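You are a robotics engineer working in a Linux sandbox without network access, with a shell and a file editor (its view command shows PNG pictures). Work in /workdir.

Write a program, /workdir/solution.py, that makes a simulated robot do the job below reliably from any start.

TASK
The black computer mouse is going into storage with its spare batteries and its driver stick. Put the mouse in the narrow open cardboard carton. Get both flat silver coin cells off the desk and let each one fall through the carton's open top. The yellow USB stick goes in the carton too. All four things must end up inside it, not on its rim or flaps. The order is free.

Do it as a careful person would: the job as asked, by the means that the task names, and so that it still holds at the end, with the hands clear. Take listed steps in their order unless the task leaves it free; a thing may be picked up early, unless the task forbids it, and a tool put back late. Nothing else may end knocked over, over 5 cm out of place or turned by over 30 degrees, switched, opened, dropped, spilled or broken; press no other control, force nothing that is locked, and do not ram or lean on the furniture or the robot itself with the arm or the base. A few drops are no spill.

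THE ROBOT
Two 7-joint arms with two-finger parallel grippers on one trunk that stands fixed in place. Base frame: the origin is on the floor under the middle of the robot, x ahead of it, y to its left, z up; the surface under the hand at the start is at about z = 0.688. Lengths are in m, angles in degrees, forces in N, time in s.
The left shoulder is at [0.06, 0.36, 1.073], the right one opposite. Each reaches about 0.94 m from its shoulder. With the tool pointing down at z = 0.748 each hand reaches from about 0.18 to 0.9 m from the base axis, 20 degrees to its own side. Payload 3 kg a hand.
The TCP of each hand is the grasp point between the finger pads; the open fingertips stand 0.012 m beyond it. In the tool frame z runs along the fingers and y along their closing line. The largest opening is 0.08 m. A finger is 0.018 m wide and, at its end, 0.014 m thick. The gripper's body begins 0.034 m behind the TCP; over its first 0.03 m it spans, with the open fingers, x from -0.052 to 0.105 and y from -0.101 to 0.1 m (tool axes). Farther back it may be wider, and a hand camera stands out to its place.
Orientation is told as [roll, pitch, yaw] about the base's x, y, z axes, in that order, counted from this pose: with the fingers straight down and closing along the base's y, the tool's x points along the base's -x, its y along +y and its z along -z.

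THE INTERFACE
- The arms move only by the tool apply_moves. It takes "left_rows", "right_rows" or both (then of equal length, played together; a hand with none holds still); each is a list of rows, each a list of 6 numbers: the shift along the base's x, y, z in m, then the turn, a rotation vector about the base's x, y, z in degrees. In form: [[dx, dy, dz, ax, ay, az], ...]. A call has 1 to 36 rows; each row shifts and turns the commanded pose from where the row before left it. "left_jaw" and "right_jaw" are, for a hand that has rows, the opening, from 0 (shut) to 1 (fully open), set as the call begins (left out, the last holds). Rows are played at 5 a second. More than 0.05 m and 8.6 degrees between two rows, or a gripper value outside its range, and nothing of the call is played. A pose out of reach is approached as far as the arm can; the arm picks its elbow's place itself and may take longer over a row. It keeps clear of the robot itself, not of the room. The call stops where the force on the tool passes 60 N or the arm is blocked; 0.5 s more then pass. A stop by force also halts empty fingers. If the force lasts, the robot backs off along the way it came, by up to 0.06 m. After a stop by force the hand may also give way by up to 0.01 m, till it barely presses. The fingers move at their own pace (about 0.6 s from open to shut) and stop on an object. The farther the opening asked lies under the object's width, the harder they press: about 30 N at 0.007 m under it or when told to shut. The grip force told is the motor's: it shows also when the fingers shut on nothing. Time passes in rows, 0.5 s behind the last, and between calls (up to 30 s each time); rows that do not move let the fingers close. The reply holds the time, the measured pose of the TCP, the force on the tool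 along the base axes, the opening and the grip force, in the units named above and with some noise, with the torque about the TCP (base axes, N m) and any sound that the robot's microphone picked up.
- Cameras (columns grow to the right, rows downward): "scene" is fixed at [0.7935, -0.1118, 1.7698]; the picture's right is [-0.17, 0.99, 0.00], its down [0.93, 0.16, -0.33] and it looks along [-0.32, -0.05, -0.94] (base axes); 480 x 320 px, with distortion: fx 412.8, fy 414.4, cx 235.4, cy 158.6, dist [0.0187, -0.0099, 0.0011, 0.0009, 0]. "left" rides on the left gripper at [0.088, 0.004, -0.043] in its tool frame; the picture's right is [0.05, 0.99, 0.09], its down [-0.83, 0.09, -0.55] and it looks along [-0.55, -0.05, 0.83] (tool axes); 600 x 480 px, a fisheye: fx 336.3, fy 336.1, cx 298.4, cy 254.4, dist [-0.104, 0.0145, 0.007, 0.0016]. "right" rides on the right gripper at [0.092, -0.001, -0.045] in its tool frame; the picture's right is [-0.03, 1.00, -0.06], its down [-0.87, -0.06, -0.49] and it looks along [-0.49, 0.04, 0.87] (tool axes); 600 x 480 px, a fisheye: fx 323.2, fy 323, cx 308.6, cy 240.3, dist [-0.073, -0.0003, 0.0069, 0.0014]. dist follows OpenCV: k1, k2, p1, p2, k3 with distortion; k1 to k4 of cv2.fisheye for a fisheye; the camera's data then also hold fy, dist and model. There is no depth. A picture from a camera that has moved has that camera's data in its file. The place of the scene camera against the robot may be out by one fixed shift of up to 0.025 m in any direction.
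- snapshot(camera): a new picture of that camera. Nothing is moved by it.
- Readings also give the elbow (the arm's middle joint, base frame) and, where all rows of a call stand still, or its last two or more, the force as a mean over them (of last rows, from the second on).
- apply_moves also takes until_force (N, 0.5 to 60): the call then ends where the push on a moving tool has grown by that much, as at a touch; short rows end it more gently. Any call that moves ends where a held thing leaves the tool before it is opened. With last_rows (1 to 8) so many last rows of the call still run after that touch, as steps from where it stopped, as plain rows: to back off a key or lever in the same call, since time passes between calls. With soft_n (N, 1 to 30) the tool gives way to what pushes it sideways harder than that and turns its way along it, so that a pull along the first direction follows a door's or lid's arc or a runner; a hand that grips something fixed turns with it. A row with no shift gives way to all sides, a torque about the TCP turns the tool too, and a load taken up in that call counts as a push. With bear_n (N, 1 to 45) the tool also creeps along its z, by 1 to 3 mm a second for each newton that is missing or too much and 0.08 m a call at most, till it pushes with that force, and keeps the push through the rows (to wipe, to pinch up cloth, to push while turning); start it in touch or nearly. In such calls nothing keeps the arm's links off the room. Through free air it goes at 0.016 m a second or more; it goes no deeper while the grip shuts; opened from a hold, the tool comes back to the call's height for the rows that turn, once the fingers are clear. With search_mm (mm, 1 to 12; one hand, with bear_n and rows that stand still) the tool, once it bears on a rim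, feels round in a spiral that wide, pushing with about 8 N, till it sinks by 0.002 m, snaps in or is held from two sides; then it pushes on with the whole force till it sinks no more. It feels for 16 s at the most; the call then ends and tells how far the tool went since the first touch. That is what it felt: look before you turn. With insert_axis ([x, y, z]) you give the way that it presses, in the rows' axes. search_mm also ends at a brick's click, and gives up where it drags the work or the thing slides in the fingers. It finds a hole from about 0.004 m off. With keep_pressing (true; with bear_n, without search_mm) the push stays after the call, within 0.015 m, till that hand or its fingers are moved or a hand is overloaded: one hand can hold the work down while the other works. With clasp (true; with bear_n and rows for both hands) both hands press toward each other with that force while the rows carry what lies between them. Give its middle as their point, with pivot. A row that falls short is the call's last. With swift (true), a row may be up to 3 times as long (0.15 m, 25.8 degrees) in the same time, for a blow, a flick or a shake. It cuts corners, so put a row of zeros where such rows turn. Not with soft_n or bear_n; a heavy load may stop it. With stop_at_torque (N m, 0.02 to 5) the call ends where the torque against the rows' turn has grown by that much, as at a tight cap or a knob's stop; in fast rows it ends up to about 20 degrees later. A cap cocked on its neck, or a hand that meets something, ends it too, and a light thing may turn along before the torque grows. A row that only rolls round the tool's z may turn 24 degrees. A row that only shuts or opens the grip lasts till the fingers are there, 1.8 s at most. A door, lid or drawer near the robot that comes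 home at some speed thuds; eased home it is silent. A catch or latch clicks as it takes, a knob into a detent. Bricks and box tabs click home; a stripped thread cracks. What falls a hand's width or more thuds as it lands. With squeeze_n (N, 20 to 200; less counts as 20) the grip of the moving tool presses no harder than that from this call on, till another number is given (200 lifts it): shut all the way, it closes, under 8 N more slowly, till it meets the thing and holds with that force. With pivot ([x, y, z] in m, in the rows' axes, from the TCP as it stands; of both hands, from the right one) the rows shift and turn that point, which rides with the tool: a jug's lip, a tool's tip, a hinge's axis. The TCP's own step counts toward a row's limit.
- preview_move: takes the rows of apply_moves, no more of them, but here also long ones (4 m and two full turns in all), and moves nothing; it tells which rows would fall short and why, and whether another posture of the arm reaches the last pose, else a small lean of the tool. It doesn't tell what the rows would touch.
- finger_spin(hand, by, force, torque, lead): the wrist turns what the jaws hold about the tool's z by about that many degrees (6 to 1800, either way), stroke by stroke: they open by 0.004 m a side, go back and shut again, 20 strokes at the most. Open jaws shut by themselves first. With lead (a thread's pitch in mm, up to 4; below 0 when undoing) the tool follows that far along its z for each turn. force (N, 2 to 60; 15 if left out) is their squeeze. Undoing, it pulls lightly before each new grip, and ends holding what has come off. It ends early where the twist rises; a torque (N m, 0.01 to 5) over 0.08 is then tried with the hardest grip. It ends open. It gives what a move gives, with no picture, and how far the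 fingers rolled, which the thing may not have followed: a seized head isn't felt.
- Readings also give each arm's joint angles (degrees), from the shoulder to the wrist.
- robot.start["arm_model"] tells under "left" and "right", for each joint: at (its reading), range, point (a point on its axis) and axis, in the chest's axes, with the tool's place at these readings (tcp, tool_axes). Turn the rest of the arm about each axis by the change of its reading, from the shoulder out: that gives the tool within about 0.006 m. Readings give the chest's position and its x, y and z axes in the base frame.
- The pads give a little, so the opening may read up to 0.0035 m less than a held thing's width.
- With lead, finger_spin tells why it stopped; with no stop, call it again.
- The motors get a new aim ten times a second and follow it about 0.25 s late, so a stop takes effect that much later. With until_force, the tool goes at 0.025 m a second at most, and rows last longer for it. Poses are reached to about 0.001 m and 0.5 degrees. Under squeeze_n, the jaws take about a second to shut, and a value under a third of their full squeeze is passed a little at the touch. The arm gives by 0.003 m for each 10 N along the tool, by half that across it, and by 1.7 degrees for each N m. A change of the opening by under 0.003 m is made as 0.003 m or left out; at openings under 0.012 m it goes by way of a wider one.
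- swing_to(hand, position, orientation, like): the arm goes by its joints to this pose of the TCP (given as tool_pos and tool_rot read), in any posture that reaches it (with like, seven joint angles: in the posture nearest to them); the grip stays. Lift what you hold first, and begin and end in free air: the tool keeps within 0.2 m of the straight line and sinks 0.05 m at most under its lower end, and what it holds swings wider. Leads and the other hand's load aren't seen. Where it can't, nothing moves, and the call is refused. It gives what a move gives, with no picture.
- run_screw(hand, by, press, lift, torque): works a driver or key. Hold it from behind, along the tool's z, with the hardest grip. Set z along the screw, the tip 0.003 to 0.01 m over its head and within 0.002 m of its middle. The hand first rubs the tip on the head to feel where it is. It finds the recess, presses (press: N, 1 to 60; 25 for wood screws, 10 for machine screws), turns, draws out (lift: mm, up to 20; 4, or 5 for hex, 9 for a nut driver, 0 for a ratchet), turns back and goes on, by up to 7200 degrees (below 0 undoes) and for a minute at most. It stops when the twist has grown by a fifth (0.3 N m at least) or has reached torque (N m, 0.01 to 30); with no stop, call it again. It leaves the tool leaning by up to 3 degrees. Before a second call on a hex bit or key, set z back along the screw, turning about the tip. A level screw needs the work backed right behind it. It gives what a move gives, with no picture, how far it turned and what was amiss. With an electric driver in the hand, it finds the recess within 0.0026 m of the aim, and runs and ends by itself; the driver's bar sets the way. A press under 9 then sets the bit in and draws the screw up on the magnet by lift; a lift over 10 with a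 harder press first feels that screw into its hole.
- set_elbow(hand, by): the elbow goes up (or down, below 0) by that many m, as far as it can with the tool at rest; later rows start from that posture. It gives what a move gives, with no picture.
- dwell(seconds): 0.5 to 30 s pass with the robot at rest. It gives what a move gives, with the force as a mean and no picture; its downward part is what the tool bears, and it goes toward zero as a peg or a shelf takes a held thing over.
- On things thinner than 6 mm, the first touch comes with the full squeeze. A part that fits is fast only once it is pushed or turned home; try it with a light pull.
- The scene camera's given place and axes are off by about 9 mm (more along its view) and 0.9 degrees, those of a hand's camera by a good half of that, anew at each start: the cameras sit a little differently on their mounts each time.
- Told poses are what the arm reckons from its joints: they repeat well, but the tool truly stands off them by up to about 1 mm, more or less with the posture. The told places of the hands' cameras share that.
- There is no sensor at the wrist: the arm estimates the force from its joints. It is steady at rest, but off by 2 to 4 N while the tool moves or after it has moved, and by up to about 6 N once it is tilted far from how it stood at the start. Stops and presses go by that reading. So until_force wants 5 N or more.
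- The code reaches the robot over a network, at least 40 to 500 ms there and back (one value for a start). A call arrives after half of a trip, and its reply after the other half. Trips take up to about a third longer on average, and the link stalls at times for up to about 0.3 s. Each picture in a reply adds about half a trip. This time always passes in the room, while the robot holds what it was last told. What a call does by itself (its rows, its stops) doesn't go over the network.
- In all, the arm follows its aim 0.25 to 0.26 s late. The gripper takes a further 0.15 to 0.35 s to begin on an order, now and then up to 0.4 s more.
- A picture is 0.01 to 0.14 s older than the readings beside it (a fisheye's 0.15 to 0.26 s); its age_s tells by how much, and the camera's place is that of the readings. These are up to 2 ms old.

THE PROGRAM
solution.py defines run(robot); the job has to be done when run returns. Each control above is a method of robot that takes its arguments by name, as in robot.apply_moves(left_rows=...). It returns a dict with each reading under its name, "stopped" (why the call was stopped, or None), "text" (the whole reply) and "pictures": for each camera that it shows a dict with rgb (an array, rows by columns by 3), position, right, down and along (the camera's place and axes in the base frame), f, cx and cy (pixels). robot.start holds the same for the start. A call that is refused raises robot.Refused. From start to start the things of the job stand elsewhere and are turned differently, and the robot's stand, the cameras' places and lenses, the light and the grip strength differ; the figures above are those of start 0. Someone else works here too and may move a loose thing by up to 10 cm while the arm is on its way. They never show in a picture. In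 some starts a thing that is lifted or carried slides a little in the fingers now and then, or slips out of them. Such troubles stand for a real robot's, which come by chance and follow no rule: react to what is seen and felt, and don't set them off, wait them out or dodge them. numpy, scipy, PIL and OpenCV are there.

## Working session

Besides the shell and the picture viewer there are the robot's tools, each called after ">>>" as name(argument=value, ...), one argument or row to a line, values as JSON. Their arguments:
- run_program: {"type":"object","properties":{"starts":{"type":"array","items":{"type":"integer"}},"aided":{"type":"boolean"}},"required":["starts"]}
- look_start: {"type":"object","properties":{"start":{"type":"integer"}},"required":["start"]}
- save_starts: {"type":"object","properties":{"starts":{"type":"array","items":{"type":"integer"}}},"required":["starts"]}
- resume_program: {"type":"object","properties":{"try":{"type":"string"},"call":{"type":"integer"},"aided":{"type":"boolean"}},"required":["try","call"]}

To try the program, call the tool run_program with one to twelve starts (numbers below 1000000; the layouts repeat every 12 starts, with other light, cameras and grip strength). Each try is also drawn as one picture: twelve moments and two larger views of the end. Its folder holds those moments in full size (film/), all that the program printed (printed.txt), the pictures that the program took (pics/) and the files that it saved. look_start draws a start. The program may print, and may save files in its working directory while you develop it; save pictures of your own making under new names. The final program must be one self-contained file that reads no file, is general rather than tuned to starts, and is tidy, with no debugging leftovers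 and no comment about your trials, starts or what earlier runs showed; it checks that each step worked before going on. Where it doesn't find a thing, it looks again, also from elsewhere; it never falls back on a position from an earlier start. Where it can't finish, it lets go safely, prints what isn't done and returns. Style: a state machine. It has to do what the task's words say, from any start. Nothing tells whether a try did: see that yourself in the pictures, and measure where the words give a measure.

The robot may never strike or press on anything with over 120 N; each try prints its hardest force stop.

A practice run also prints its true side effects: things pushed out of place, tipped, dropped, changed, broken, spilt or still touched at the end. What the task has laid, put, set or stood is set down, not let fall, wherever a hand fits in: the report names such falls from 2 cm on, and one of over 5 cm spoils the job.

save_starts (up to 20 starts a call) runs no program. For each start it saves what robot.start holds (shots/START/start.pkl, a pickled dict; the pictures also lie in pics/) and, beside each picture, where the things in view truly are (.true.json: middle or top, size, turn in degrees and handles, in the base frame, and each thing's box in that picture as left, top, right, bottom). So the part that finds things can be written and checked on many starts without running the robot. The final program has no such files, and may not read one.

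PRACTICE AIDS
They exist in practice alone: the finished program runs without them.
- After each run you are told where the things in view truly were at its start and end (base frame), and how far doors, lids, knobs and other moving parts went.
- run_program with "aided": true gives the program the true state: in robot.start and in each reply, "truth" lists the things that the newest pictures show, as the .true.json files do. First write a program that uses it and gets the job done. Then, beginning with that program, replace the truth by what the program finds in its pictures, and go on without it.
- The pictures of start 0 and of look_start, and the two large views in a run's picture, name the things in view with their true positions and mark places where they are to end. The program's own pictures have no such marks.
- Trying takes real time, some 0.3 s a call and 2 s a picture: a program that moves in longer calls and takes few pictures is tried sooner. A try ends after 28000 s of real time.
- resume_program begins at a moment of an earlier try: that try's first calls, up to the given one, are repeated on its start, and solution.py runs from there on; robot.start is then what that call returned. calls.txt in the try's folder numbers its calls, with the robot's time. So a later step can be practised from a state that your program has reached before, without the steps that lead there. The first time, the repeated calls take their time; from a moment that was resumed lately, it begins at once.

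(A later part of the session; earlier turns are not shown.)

View /workdir/dev/m_scene.png

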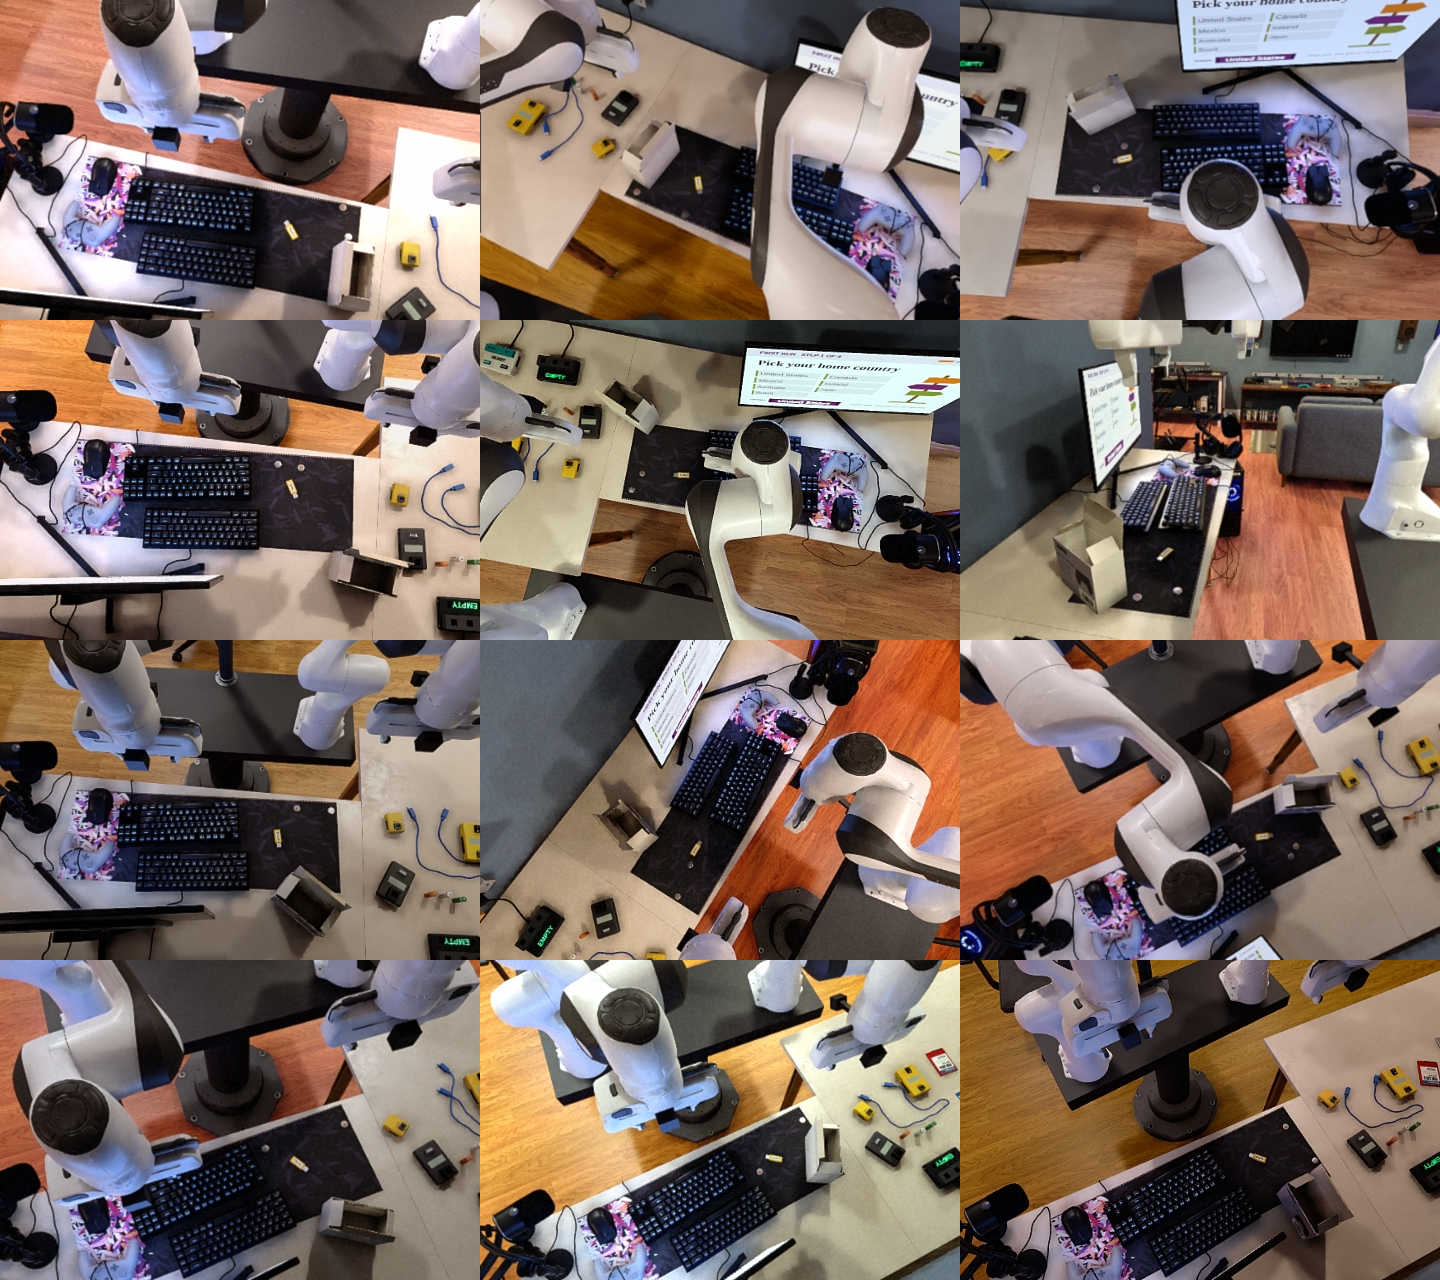

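View /workdir/dev/m_left.png

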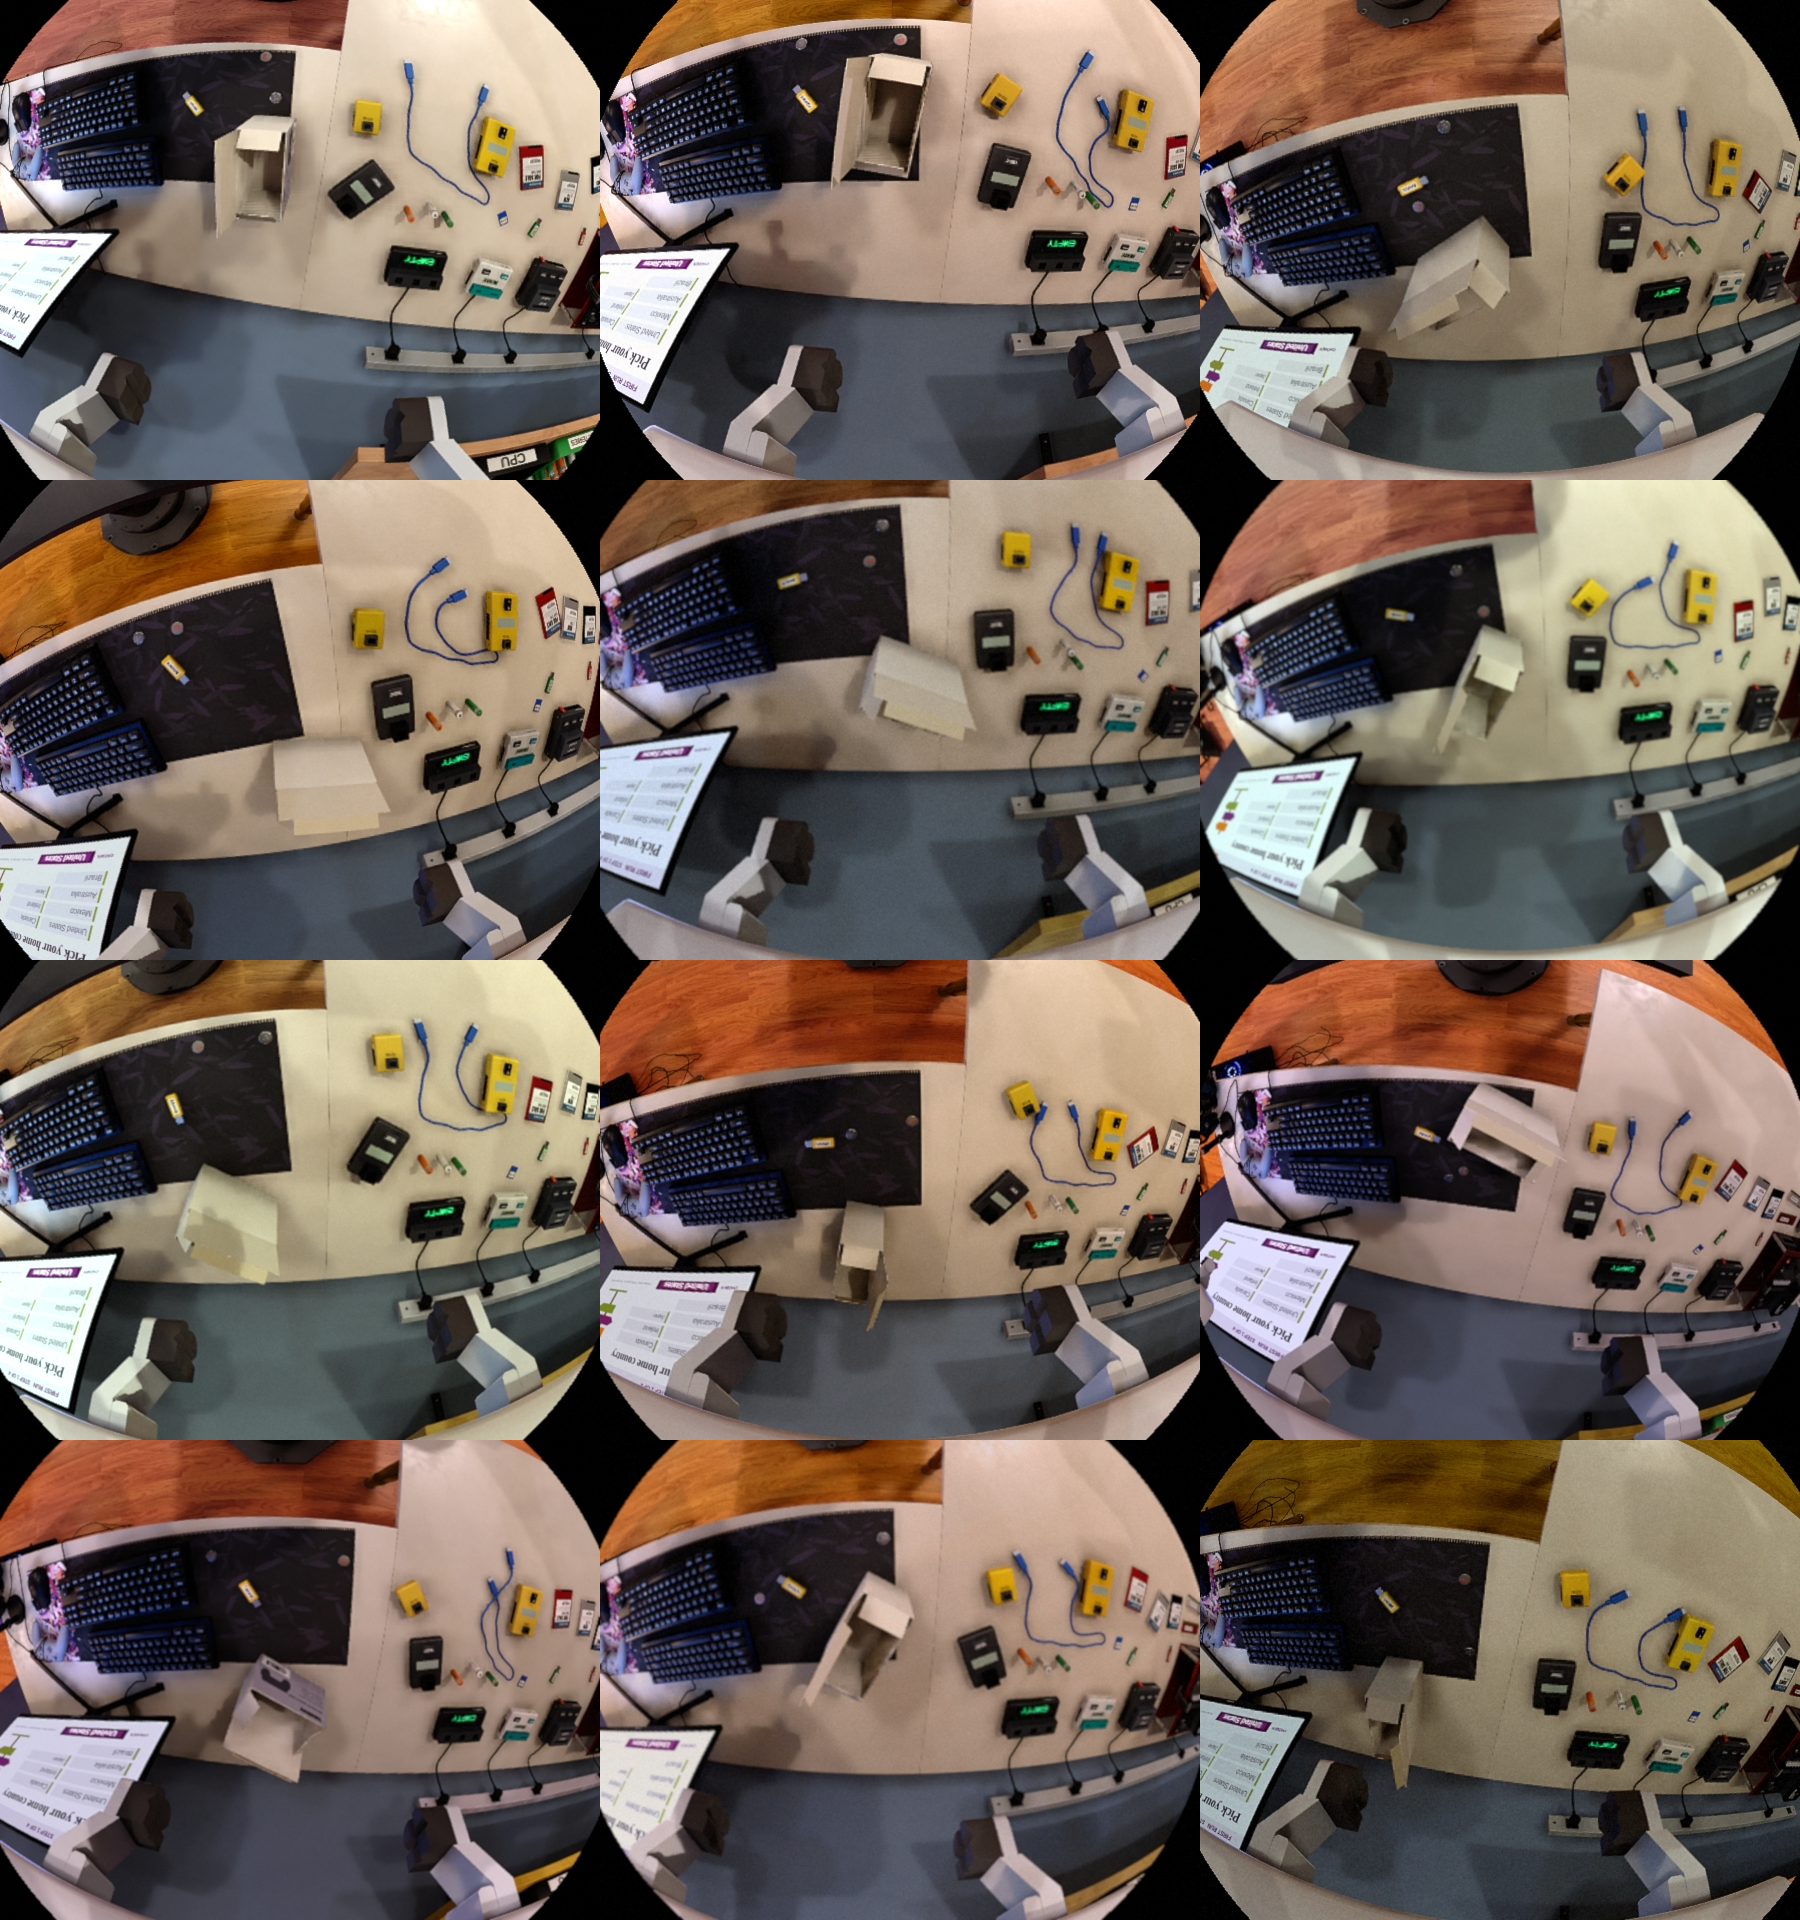

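View /workdir/dev/m_right.png

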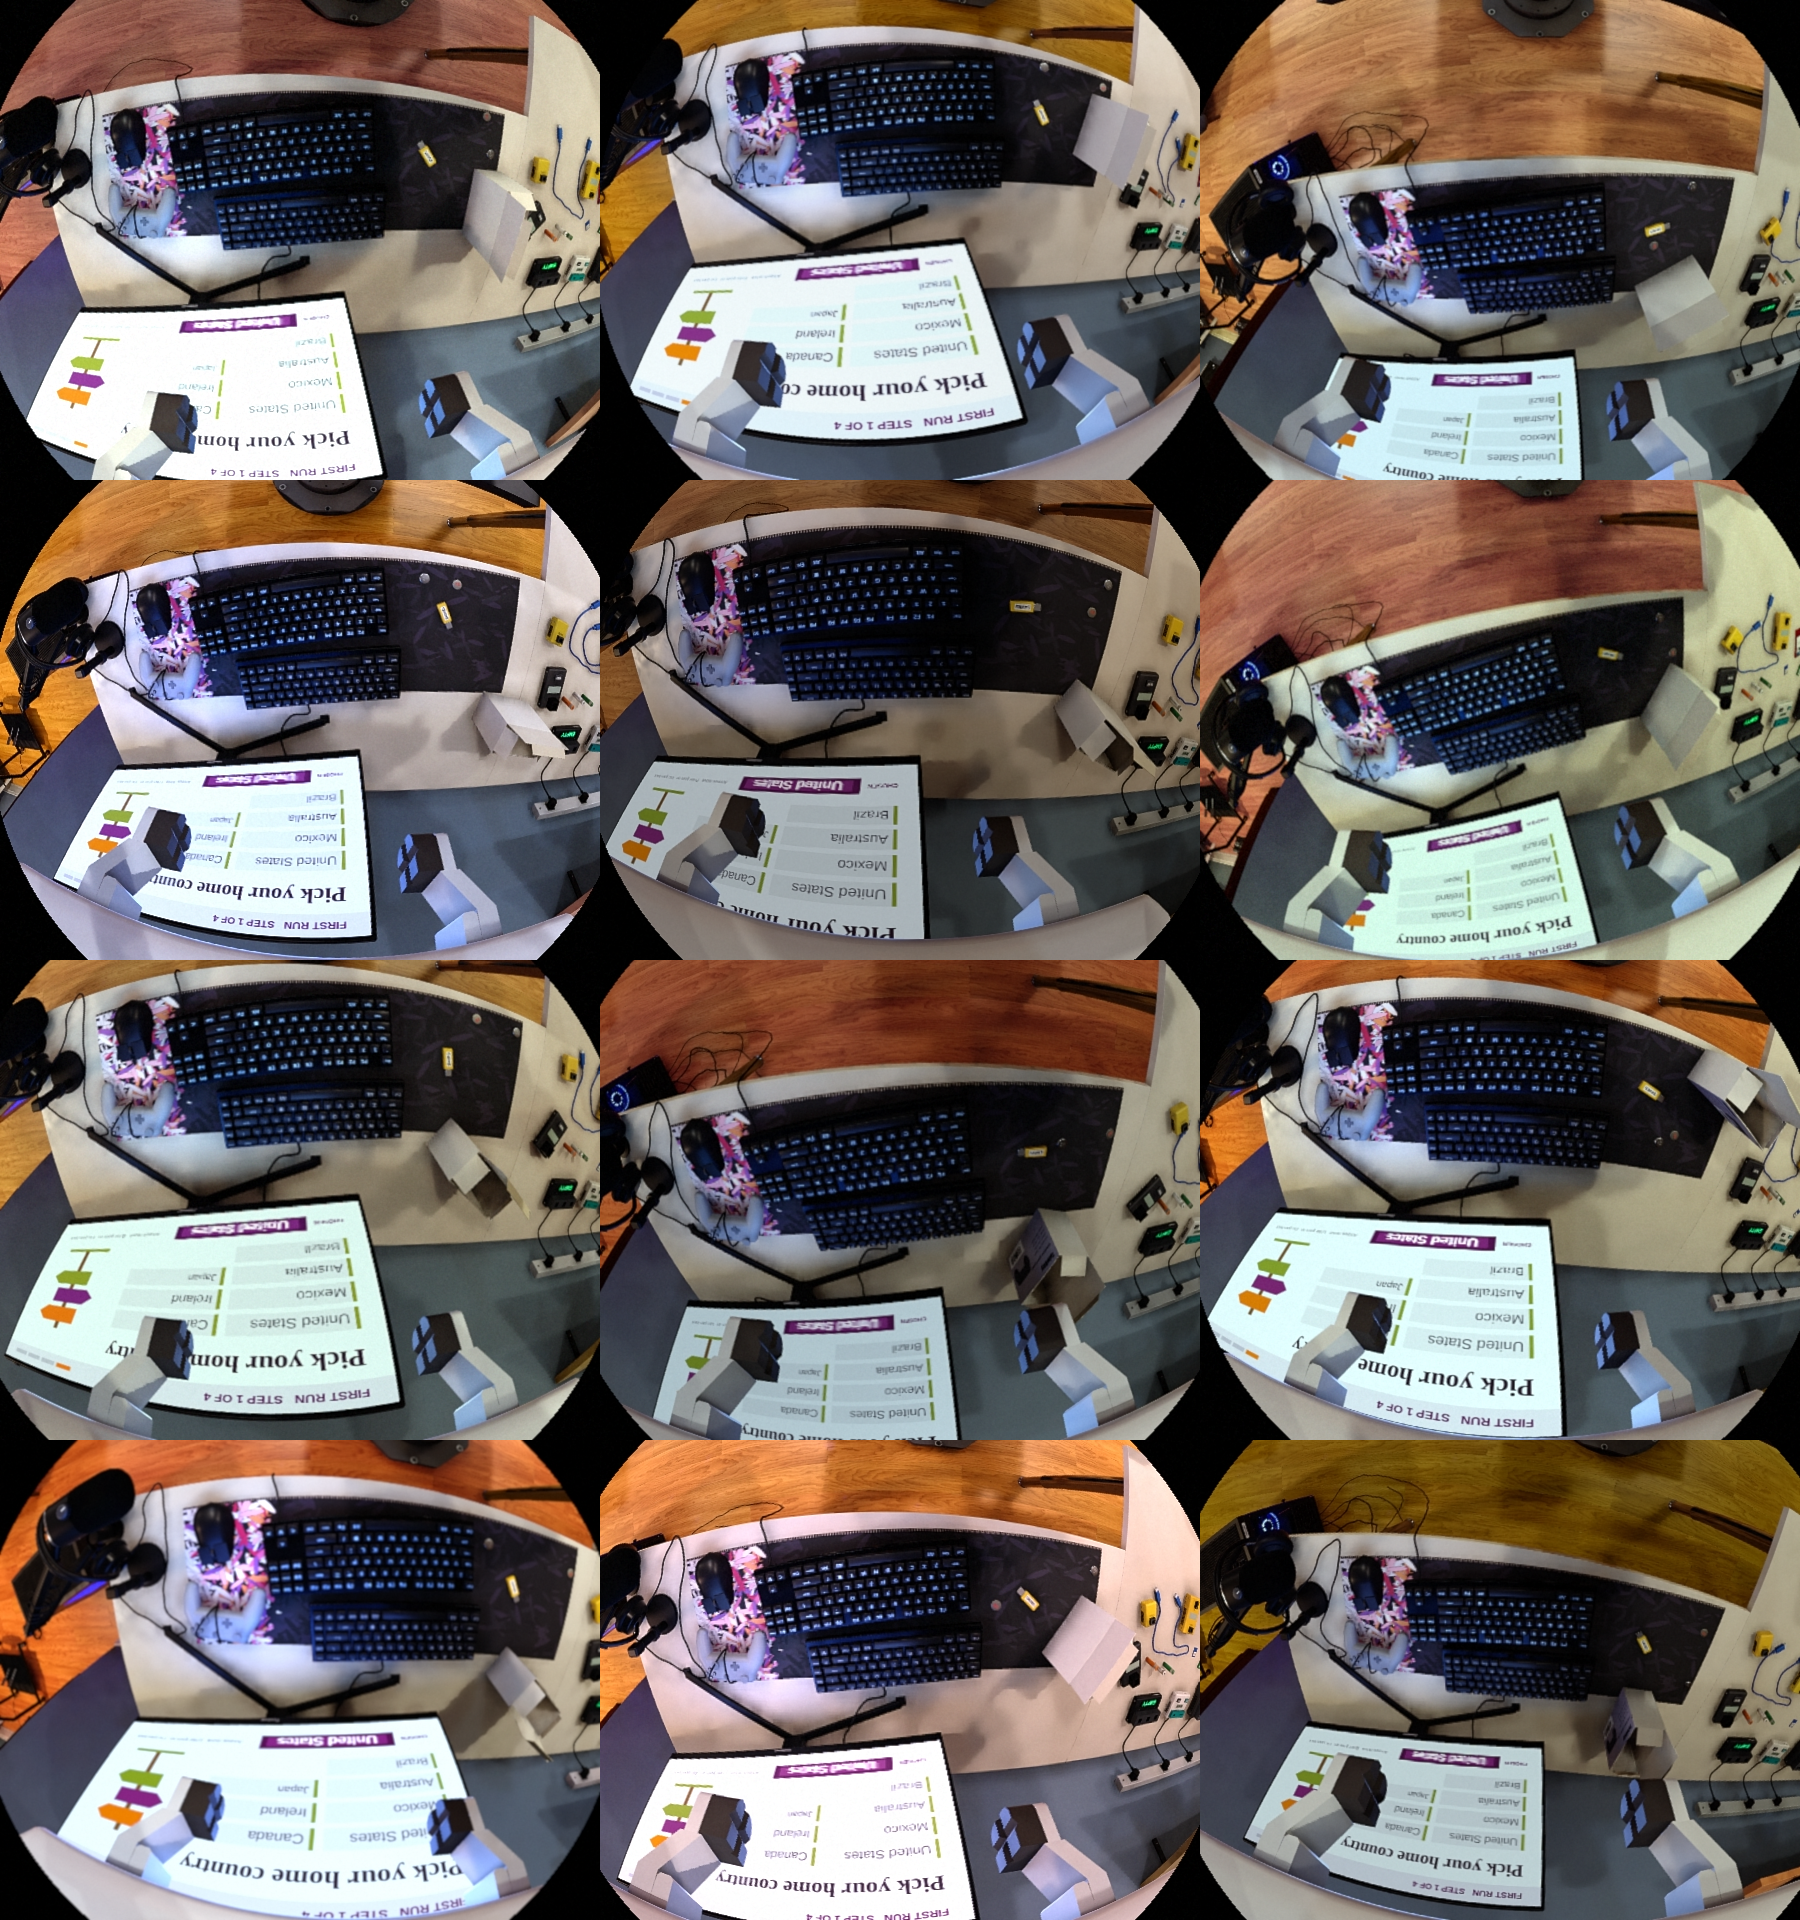

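```bash
cd /workdir; cat > dev/lib0.py <<'E'
import numpy as np, cv2, pickle
from scipy.spatial.transform import Rotation as Rot
R0=np.diag([-1.,1,-1])
def rpy2R(r): return Rot.from_euler('xyz',r,degrees=True).as_matrix()@R0
class Bot:
    def __init__(s,robot):
        s.r=robot; s.last=robot.start
        s.p={h:np.array(s.last[h+'_tool_pos']) for h in('left','right')}
        s.R={h:rpy2R(s.last[h+'_tool_rot']) for h in('left','right')}
        s.shots=[]
    def rows(s,h,p,R,step=0.04,astep=8):
        d=np.array(p)-s.p[h]; rv=Rot.from_matrix(R@s.R[h].T).as_rotvec(degrees=True)
        n=int(max(1,np.ceil(np.linalg.norm(d)/step),np.ceil(np.linalg.norm(rv)/astep)))
        return [list(map(float,np.r_[d/n,rv/n]))]*n
    def go(s,h,p,R=None,jaw=None,step=0.04,astep=8,**kw):
        R=s.R[h] if R is None else R
        rows=s.rows(h,p,R,step,astep)
        while rows:
            a={h+'_rows':rows[:36]}; rows=rows[36:]
            if jaw is not None: a[h+'_jaw']=jaw
            s.last=s.r.apply_moves(**a,**kw)
            if s.last['stopped']: break
        s.p[h]=np.array(s.last[h+'_tool_pos']); s.R[h]=rpy2R(s.last[h+'_tool_rot'])
        e=np.linalg.norm(s.p[h]-p)
        print('go',h,np.round(p,3),'err %.4f'%e,s.last[h+'_tool_rot'],s.last['stopped'],s.last[h+'_wrist_force'],s.last[h+'_width'],s.last[h+'_joint angles'])
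        return s.last
    def snap(s,c):
        r=s.r.snapshot(camera=c); s.shots.append(r); return r
    def save(s): pickle.dump(s.shots,open('shots.pkl','wb'))
def T(rep): return {t['name']:t for t in rep['truth']}
E
cat dev/lib0.py > solution.py; cat >> solution.py <<'E'
def run(robot):
    b=Bot(robot); print(type(robot.start['truth']), str(robot.start['truth'])[:500])
    t=robot.start['truth']
    if isinstance(t,dict): t=t['things']
    t={x['name']:x for x in t}
    c=t['open game pad carton']; m=t['mouse']
    cc=np.array(c['centre']); top=c['foot_top_z'][1]
    for dx,dy,yaw,pitch,dz in [(0.09,0,0,20,0.08),(0.0,0,0,0,0.05),(-0.12,0,0,0,0.03),(0,0.14,-80,0,0.03),(0,-0.14,80,0,0.03)]:
        r=b.go('left',[cc[0]+dx,cc[1]+dy,top+dz],rpy2R([0,pitch,yaw])); 
        b.snap('left')
    print(r['text']); print(r.keys()); print(r['pictures'].keys())
    print(b.shots[-1].keys()); print(b.shots[-1]['text'])
    mc=np.array(m['centre'])
    for dx,dy,yaw,pitch,dz in [(0.05,0,0,20,0.2),(0.05,0,0,20,0.1),(0,0,0,0,0.06),(-0.08,0,0,0,0.06),(0,0.08,-80,0,0.08)]:
        b.go('right',mc+[dx,dy,dz],rpy2R([0,pitch,yaw])); b.snap('right')
    print(robot.preview_move(right_rows=[[0,0,0.3,0,0,0],[0.3,0.8,0,0,0,0]]))
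    b.save()
E
```

```text
(no output)
```

>>> run_program(
  starts=[0],
  aided=true,
)

```text
start 0: the program ran to its end; ended at 29 s after 21 calls; force stops 0; side effects: boom upper was changed; picture: runs/002_start0/film.png
truly, at the start (base frame, m): mouse middle [0.517, -0.54, 0.709], turned -86.0 degrees; open game pad carton middle [0.673, 0.11, 0.787], turned 178.0 degrees; old coin cell middle [0.497, 0.098, 0.692], turned 3.0 degrees; coin cell middle [0.57, 0.117, 0.692], turned 112.0 degrees; usb stick middle [0.577, -0.029, 0.695], turned -53.0 degrees; monitor screen middle [0.824, -0.46, 0.923], turned to -0.0 degrees (shut -4.0, open 16.0); front keyboard h key middle [0.549, -0.26, 0.715], slid to -0.0 (shut 0.0, open 0.003); front keyboard n key middle [0.532, -0.27, 0.715], slid to -0.0 (shut 0.0, open 0.003); front keyboard b key middle [0.531, -0.252, 0.715], slid to -0.0 (shut 0.0, open 0.003); front keyboard j key middle [0.55, -0.278, 0.715], slid to -0.0 (shut 0.0, open 0.003); front keyboard space key middle [0.514, -0.256, 0.716], slid to -0.0 (shut 0.0, open 0.003); front keyboard y key middle [0.567, -0.255, 0.716], slid to -0.0 (shut 0.0, open 0.003); front keyboard g key middle [0.548, -0.243, 0.715], slid to -0.0 (shut 0.0, open 0.003); front keyboard u key middle [0.568, -0.272, 0.716], slid to -0.0 (shut 0.0, open 0.003); front keyboard m key middle [0.533, -0.288, 0.715], slid to -0.0 (shut 0.0, open 0.003); front keyboard v key middle [0.53, -0.235, 0.715], slid to -0.0 (shut 0.0, open 0.003)
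truly, at the end (base frame, m): mouse middle [0.517, -0.54, 0.709], turned -86.0 degrees; open game pad carton middle [0.673, 0.11, 0.787], turned 178.0 degrees; old coin cell middle [0.497, 0.098, 0.692], turned 3.0 degrees; coin cell middle [0.57, 0.117, 0.692], turned 112.0 degrees; usb stick middle [0.577, -0.029, 0.695], turned -53.0 degrees; front keyboard right arrow key middle [0.525, -0.447, 0.716], slid to -0.0 (shut 0.0, open 0.003); front keyboard down arrow key middle [0.524, -0.43, 0.716], slid to -0.0 (shut 0.0, open 0.003); front keyboard up arrow key middle [0.541, -0.429, 0.715], slid to -0.0 (shut 0.0, open 0.003); front keyboard left arrow key middle [0.523, -0.412, 0.716], slid to -0.0 (shut 0.0, open 0.003); front keyboard page down key middle [0.578, -0.444, 0.716], slid to -0.0 (shut 0.0, open 0.003); front keyboard end key middle [0.577, -0.427, 0.716], slid to -0.0 (shut 0.0, open 0.003); mouse left button middle [0.55, -0.524, 0.714], slid to -0.0 (shut 0.0, open 0.001); front keyboard right control key middle [0.521, -0.388, 0.716], slid to -0.0 (shut 0.0, open 0.003); front keyboard delete key middle [0.576, -0.409, 0.716], slid to -0.0 (shut 0.0, open 0.003); front keyboard page up key middle [0.595, -0.443, 0.716], slid to -0.0 (shut 0.0, open 0.003); front keyboard home key middle [0.594, -0.426, 0.716], slid to -0.0 (shut 0.0, open 0.003)
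truly, parts that move: monitor screen turns from -4 (shut) to 16 (open) degrees: -0 at the start, -0 to -0 on the way, -0 at the end; front keyboard h key slides from 0 (shut) to 3 (open) mm: -0 at the start, -0 to -0 on the way, -0 at the end; front keyboard n key slides from 0 (shut) to 3 (open) mm: -0 at the start, -0 to -0 on the way, -0 at the end; front keyboard b key slides from 0 (shut) to 3 (open) mm: -0 at the start, -0 to -0 on the way, -0 at the end; front keyboard j key slides from 0 (shut) to 3 (open) mm: -0 at the start, -0 to -0 on the way, -0 at the end; front keyboard space key slides from 0 (shut) to 3 (open) mm: -0 at the start, -0 to -0 on the way, -0 at the end; front keyboard y key slides from 0 (shut) to 3 (open) mm: -0 at the start, -0 to -0 on the way, -0 at the end; front keyboard g key slides from 0 (shut) to 3 (open) mm: -0 at the start, -0 to -0 on the way, -0 at the end
tilt': 0, 'foot_top_z': [0.691, 0.694]}, {'name': 'coin cell', 'centre': [0.57, 0.117, 0.692], 'size': [0.019, 0.019, 0.003], 'yaw': 112.0, 'tilt': 0, 'foot_top_z': [0.691, 0.694]}, {'name': 'usb stick', 'centre': [0.577, -0.029, 0.695], 'size': [0.017, 0.007, 0.049], 'yaw': -53.0, 'tilt': 90, 'foot_top_z': [0.691, 0.698]}, {'name': 'front keyboard right arrow key', 'centre': [0.525, -0.447, 0.716], 'handles': [[0.525, -0.447, 0.721]], 'moves': 'slides', 'axis': [0.0, 0.0, -1.0], 'now': -0.0, 'shut_open': [0.0, 0.003]}, {'name': 'front keyboard down arrow key', 'centre': [0.524, -0.43, 0.716], 'handles': [[0.524, -0.43, 0.721]], 'moves': 'slides', 'axis': [0.0, 0.0, -1.0], 'now': -0.0, 'shut_open': [0.0, 0.003]}, {'name': 'front keyboard up arrow key', 'centre': [0.541, -0.429, 0.715], 'handles': [[0.541, -0.429, 0.72]], 'moves': 'slides', 'axis': [0.0, 0.0, -1.0], 'now': -0.0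, 'shut_open': [0.0, 0.003]}, {'name': 'front keyboard left arrow key', 'centre': [0.523, -0.412, 0.716], 'handles': [[0.523, -0.412, 0.721]], 'moves': 'slides', 'axis': [0.0, 0.0, -1.0], 'now': -0.0, 'shut_open': [0.0, 0.003]}, {'name': 'front keyboard page down key', 'centre': [0.578, -0.444, 0.716], 'handles': [[0.578, -0.444, 0.721]], 'moves': 'slides', 'axis': [0.0, 0.0, -1.0], 'now': -0.0, 'shut_open': [0.0, 0.003]}, {'name': 'front keyboard end key', 'centre': [0.577, -0.427, 0.716], 'handles': [[0.577, -0.427, 0.721]], 'moves': 'slides', 'axis': [0.0, 0.0, -1.0], 'now': -0.0, 'shut_open': [0.0, 0.003]}, {'name': 'mouse left button', 'centre': [0.55, -0.524, 0.714], 'handles': [[0.55, -0.524, 0.715]], 'moves': 'slides', 'axis': [-0.3, -0.02, -0.95], 'now': -0.0, 'shut_open': [0.0, 0.001]}, {'name': 'front keyboard right control key', 'centre': [0.521, -0.388, 0.716], 'handles': [[0.521, -0.388, 0.721]], 'moves': 'slides', 'axis': [0.0, 0.0, -1.0], 'now': -0.0, 'shut_open': [0.0, 0.003]}, {'name': 'front keyboard delete key', 'centre': [0.576, -0.409, 0.716], 'handles': [[0.576, -0.409, 0.721]], 'moves': 'slides', 'axis': [0.0, 0.0, -1.0], 'now': -0.0, 'shut_open': [0.0, 0.003]}, {'name': 'front keyboard page up key', 'centre': [0.595, -0.443, 0.716], 'handles': [[0.595, -0.443, 0.721]], 'moves': 'slides', 'axis': [0.0, 0.0, -1.0], 'now': -0.0, 'shut_open': [0.0, 0.003]}, {'name': 'front keyboard home key', 'centre': [0.594, -0.426, 0.716], 'handles': [[0.594, -0.426, 0.721]], 'moves': 'slides', 'axis': [0.0, 0.0, -1.0], 'now': -0.0, 'shut_open': [0.0, 0.003]}], 'pictures': {}}
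```

```bash
cd /workdir/runs/002_start0; ls -R . | head -80; cut -c1-900 printed.txt; cat calls.txt | cut -c1-200
```

```text
.:
calls.txt
film
film.png
pics
printed.txt
shots.pkl
solution.py

./film:
00_0s.png
01_5s.png
02_5s.png
03_10s.png
04_10s.png
05_16s.png
06_16s.png
07_21s.png
08_21s.png
09_28s.png
10_28s.png
11_29s.png

./pics:
000_left.json
000_left.png
000_right.json
000_right.png
000_scene.json
000_scene.png
002_left.json
002_left.png
004_left.json
004_left.png
007_left.json
007_left.png
010_left.json
010_left.png
013_left.json
013_left.png
015_right.json
015_right.png
018_right.json
018_right.png
020_right.json
020_right.png
022_right.json
022_right.png
025_right.json
025_right.png
<class 'list'> [{'name': 'mouse', 'centre': [0.517, -0.54, 0.709], 'size': [0.071, 0.11, 0.037], 'yaw': -86.0, 'tilt': 0, 'foot_top_z': [0.691, 0.728]}, {'name': 'open game pad carton', 'centre': [0.673, 0.11, 0.787], 'size': [0.139, 0.078, 0.193], 'yaw': 178.0, 'tilt': 0, 'foot_top_z': [0.691, 0.884]}, {'name': 'old coin cell', 'centre': [0.497, 0.098, 0.692], 'size': [0.019, 0.019, 0.003], 'yaw': 3.0, 'tilt': 0, 'foot_top_z': [0.691, 0.694]}, {'name': 'coin cell', 'centre': [0.57, 0.117, 0.692], 'size': [0.0
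go left [0.763 0.11  0.964] err 0.0249 [-0.2, 18.3, -0.1] None [0.5, 0.1, 1.4] 0.08 [15.9, 62.9, 5.6, 30.3, 1.2, 104.1, 19.3]
go left [0.673 0.11  0.934] err 0.0016 [0.4, -0.3, 0.1] None [0.2, -0.8, 0.5] 0.08 [18.4, 27.8, 4.3, 100.4, -3.2, 51.8, 24.4]
go left [0.553 0.11  0.914] err 0.0011 [-0.2, 0.1, 0.2] None [1.8, -1.8, -0.1] 0.08 [20.5, 13.7, 6.4, 126.3, -2.0, 40.1, 28.5]
go left [0.673 0.25  0.914] err 0.0007 [-0.1, 0.2, -80.2] None [-1.3, -2.2, -0.4] 0.08 [-1.0, 24.1, 11.9, 110.3, -6.9, 46.4, -65.5]
go left [ 0.673 -0.03   0.914] err 0.0005 [0.2, -0.1, 80.1] None [0.7, 1.6, 0.8] 0.08 [40.0, 41.7, -10.0, 80.9, 7.8, 58.4, 108.5]
time: 15.5
left_tool_pos: [0.6728, -0.0296, 0.9143]
left_tool_rot: [0.2, -0.1, 80.1]
left_wrist_force: [0.7, 1.6, 0.8]
left_moment: [-0.21, 0.11, -0.13]
left_width: 0.08
left_grasp_force: 0.1
left_joint angles: [40.0, 41.7, -10.0, 80.9, 7.8, 58.4, 108.5]
left_elbow: [0.277, 0.1971, 1.255]
right_tool_pos: [0.5422, -0.2631, 1.155]
right_tool_rot: [0.0, 0.0, 0.1]
right_wrist_force: [1.0, -0.1, -1.7]
right_moment: [-0.04, 0.1, -0.08]
right_width: 0.08
right_grasp_force: 0.1
right_joint angles: [5.6, -12.4, 5.3, 119.9, 1.2, 72.4, 10.4]
right_elbow: [0.0721, -0.351, 1.399]
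left joints allow a turn about the tool's z of: [340.0, -20.0]
chest position: [-0.0, 0.0001, 1.0731]
chest axes: [[1.0, 0.0, 0.0001], [0.0, 1.0, -0.0001], [-0.0001, 0.0001, 1.0]]
dict_keys(['stopped', 'text', 'time', 'left_tool_pos', 'left_tool_rot', 'left_wrist_force', 'left_moment', 'left_width', 'left_grasp_force', 'left_joint angles', 'left_elbow', 'right_tool_pos', 'right_tool_rot', 'right_wrist_force', 'right_moment', 'right_width', 'right_grasp_force', 'right_joint angles', 'right_elbow', "left joints allow a turn about the tool's z of", 'chest position', 'chest axes', 'truth', 'pictures'])
dict_keys([])
dict_keys(['stopped', 'text', 'taken', 'truth', 'pictures'])
taken
go right [ 0.567 -0.54   0.909] err 0.0005 [0.1, 20.0, 0.1] None [-1.0, 1.3, 1.1] 0.08 [-9.0, 21.0, -9.2, 113.3, -3.1, 65.0, -16.6]
go right [ 0.567 -0.54   0.809] err 0.0006 [-0.1, 19.9, 0.0] None [0.6, 0.7, -0.5] 0.08 [-9.7, 31.5, -8.4, 113.9, -2.0, 53.9, -16.2]
go right [ 0.517 -0.54   0.769] err 0.0004 [0.2, 0.1, -0.1] None [1.0, 0.5, -1.7] 0.08 [-17.2, 26.3, -3.4, 136.9, 5.7, 17.1, -25.6]
go right [ 0.437 -0.54   0.769] err 0.0007 [0.1, 0.3, 0.2] None [2.4, 0.9, -0.8] 0.08 [-21.2, 20.1, -3.0, 150.4, 6.1, 9.8, -30.2]
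go right [ 0.517 -0.46   0.789] err 0.0020 [-0.2, -0.6, -80.3] None [0.4, -1.0, -0.2] 0.08 [12.4, 22.5, -20.8, 141.6, 22.9, 18.8, 51.6]
{'stopped': None, 'text': 'right hand would fall short: row 2 (row 2: the arm would meet the other arm; short by 0.577 m and 0.0 degrees; no clear posture reaches the last pose from here)', 'right hand would fall short': 'row 2 (row 2: the arm would meet the other arm; short by 0.577 m and 0.0 degrees; no clear posture reaches the last pose from here)', 'truth': [{'name': 'mouse', 'centre': [0.517, -0.54, 0.709], 'size': [0.071, 0.11, 0.037], 'yaw': -86.0, 'tilt': 0, 'foot_top_z': [0.691, 0.728]}, {'name': 'open game pad carton', 'centre': [0.673, 0.11, 0.787], 'size': [0.139, 0.078, 0.193], 'yaw': 178.0, 'tilt': 0, 'foot_top_z': [0.691, 0.884]}, {'name': 'old coin cell', 'centre': [0.497, 0.098, 0.692], 'size': [0.019, 0.019, 0.003], 'yaw': 3.0, 'tilt': 0, 'foot_top_z': [0.691, 0.694]}, {'name': 'coin cell', 'centre': [0.57, 0.117, 0.692], 'size': [0.019, 0.019, 0.003], 'yaw': 112.0, 't
1 2.5 s apply_moves
2 2.8 s snapshot
3 4.8 s apply_moves
4 5.0 s snapshot
5 6.7 s apply_moves
6 7.0 s snapshot
7 10.1 s apply_moves
8 10.4 s snapshot
9 15.5 s apply_moves
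10 15.8 s snapshot
11 18.7 s apply_moves
12 19.0 s snapshot
13 20.5 s apply_moves
14 20.8 s snapshot
15 22.5 s apply_moves
16 22.9 s snapshot
17 24.4 s apply_moves
18 24.7 s snapshot
19 27.8 s apply_moves
20 28.1 s snapshot
21 28.5 s preview_move
```

View /workdir/runs/002_start0/film.png

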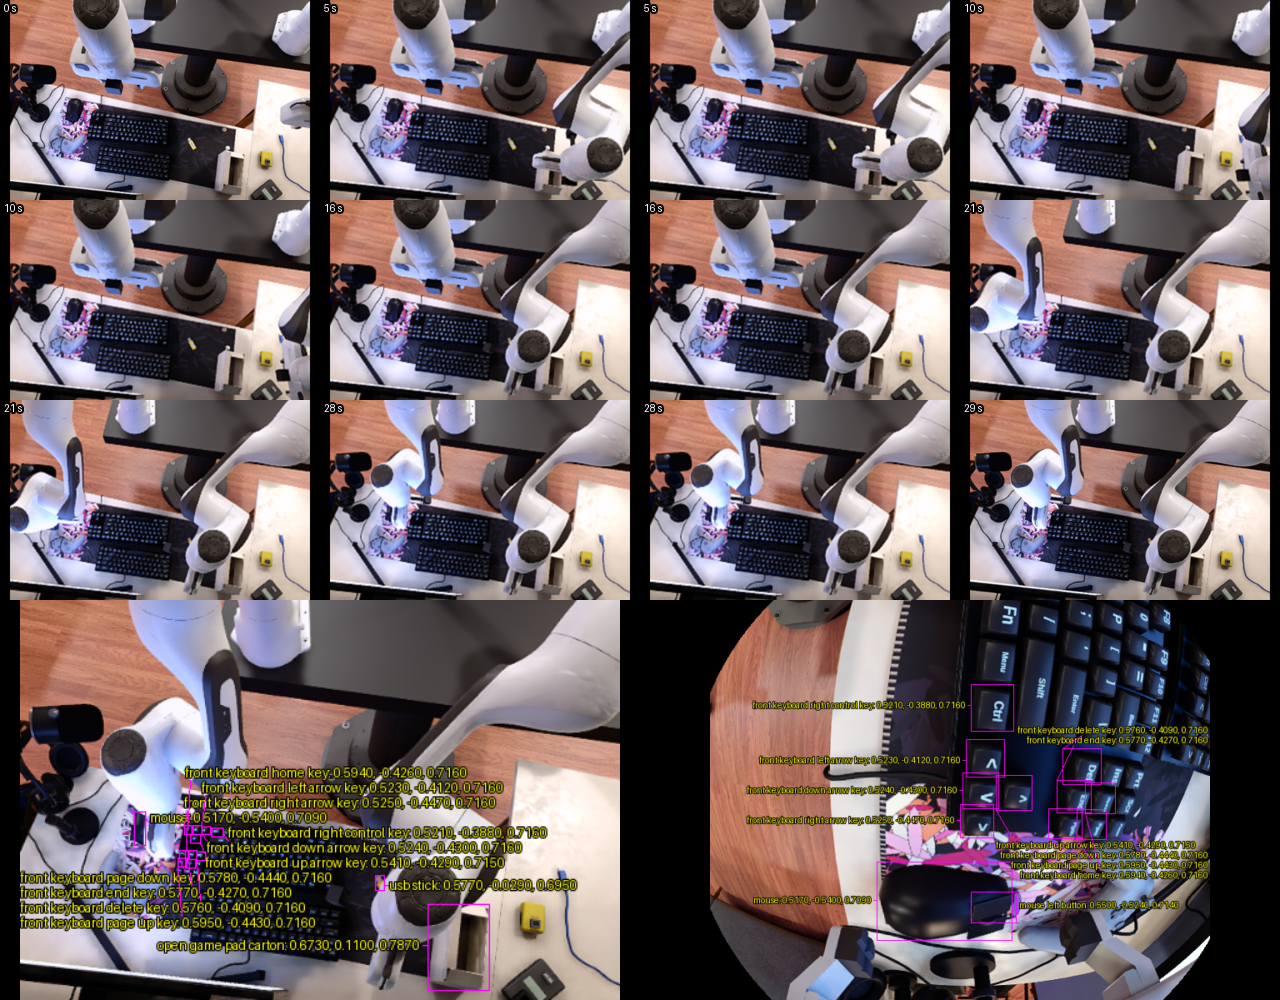

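```bash
cd /workdir; cat > dev/mont.py <<'E'
import cv2,numpy as np,sys
def mont(ims,cols,out=None,scale=1):
    h=max(i.shape[0] for i in ims); w=max(i.shape[1] for i in ims)
    ims=[cv2.copyMakeBorder(i,0,h-i.shape[0],0,w-i.shape[1],cv2.BORDER_CONSTANT) for i in ims]
    while len(ims)%cols: ims.append(np.zeros_like(ims[0]))
    m=np.vstack([np.hstack(ims[i:i+cols]) for i in range(0,len(ims),cols)])
    if scale!=1: m=cv2.resize(m,None,fx=scale,fy=scale,interpolation=cv2.INTER_AREA if scale<1 else cv2.INTER_CUBIC)
    if out: cv2.imwrite(out,m)
    return m
if __name__=='__main__':
    mont([cv2.imread(f) for f in sys.argv[4:]],int(sys.argv[2]),sys.argv[1],float(sys.argv[3]))
E
cd runs/002_start0/pics; python3 /workdir/dev/mont.py /workdir/dev/a.png 2 1.3 002_left.png 004_left.png 010_left.png 013_left.png; python3 /workdir/dev/mont.py /workdir/dev/b.png 2 1.3 015_right.png 018_right.png 020_right.png 022_right.png
```

```text
(no output)
```

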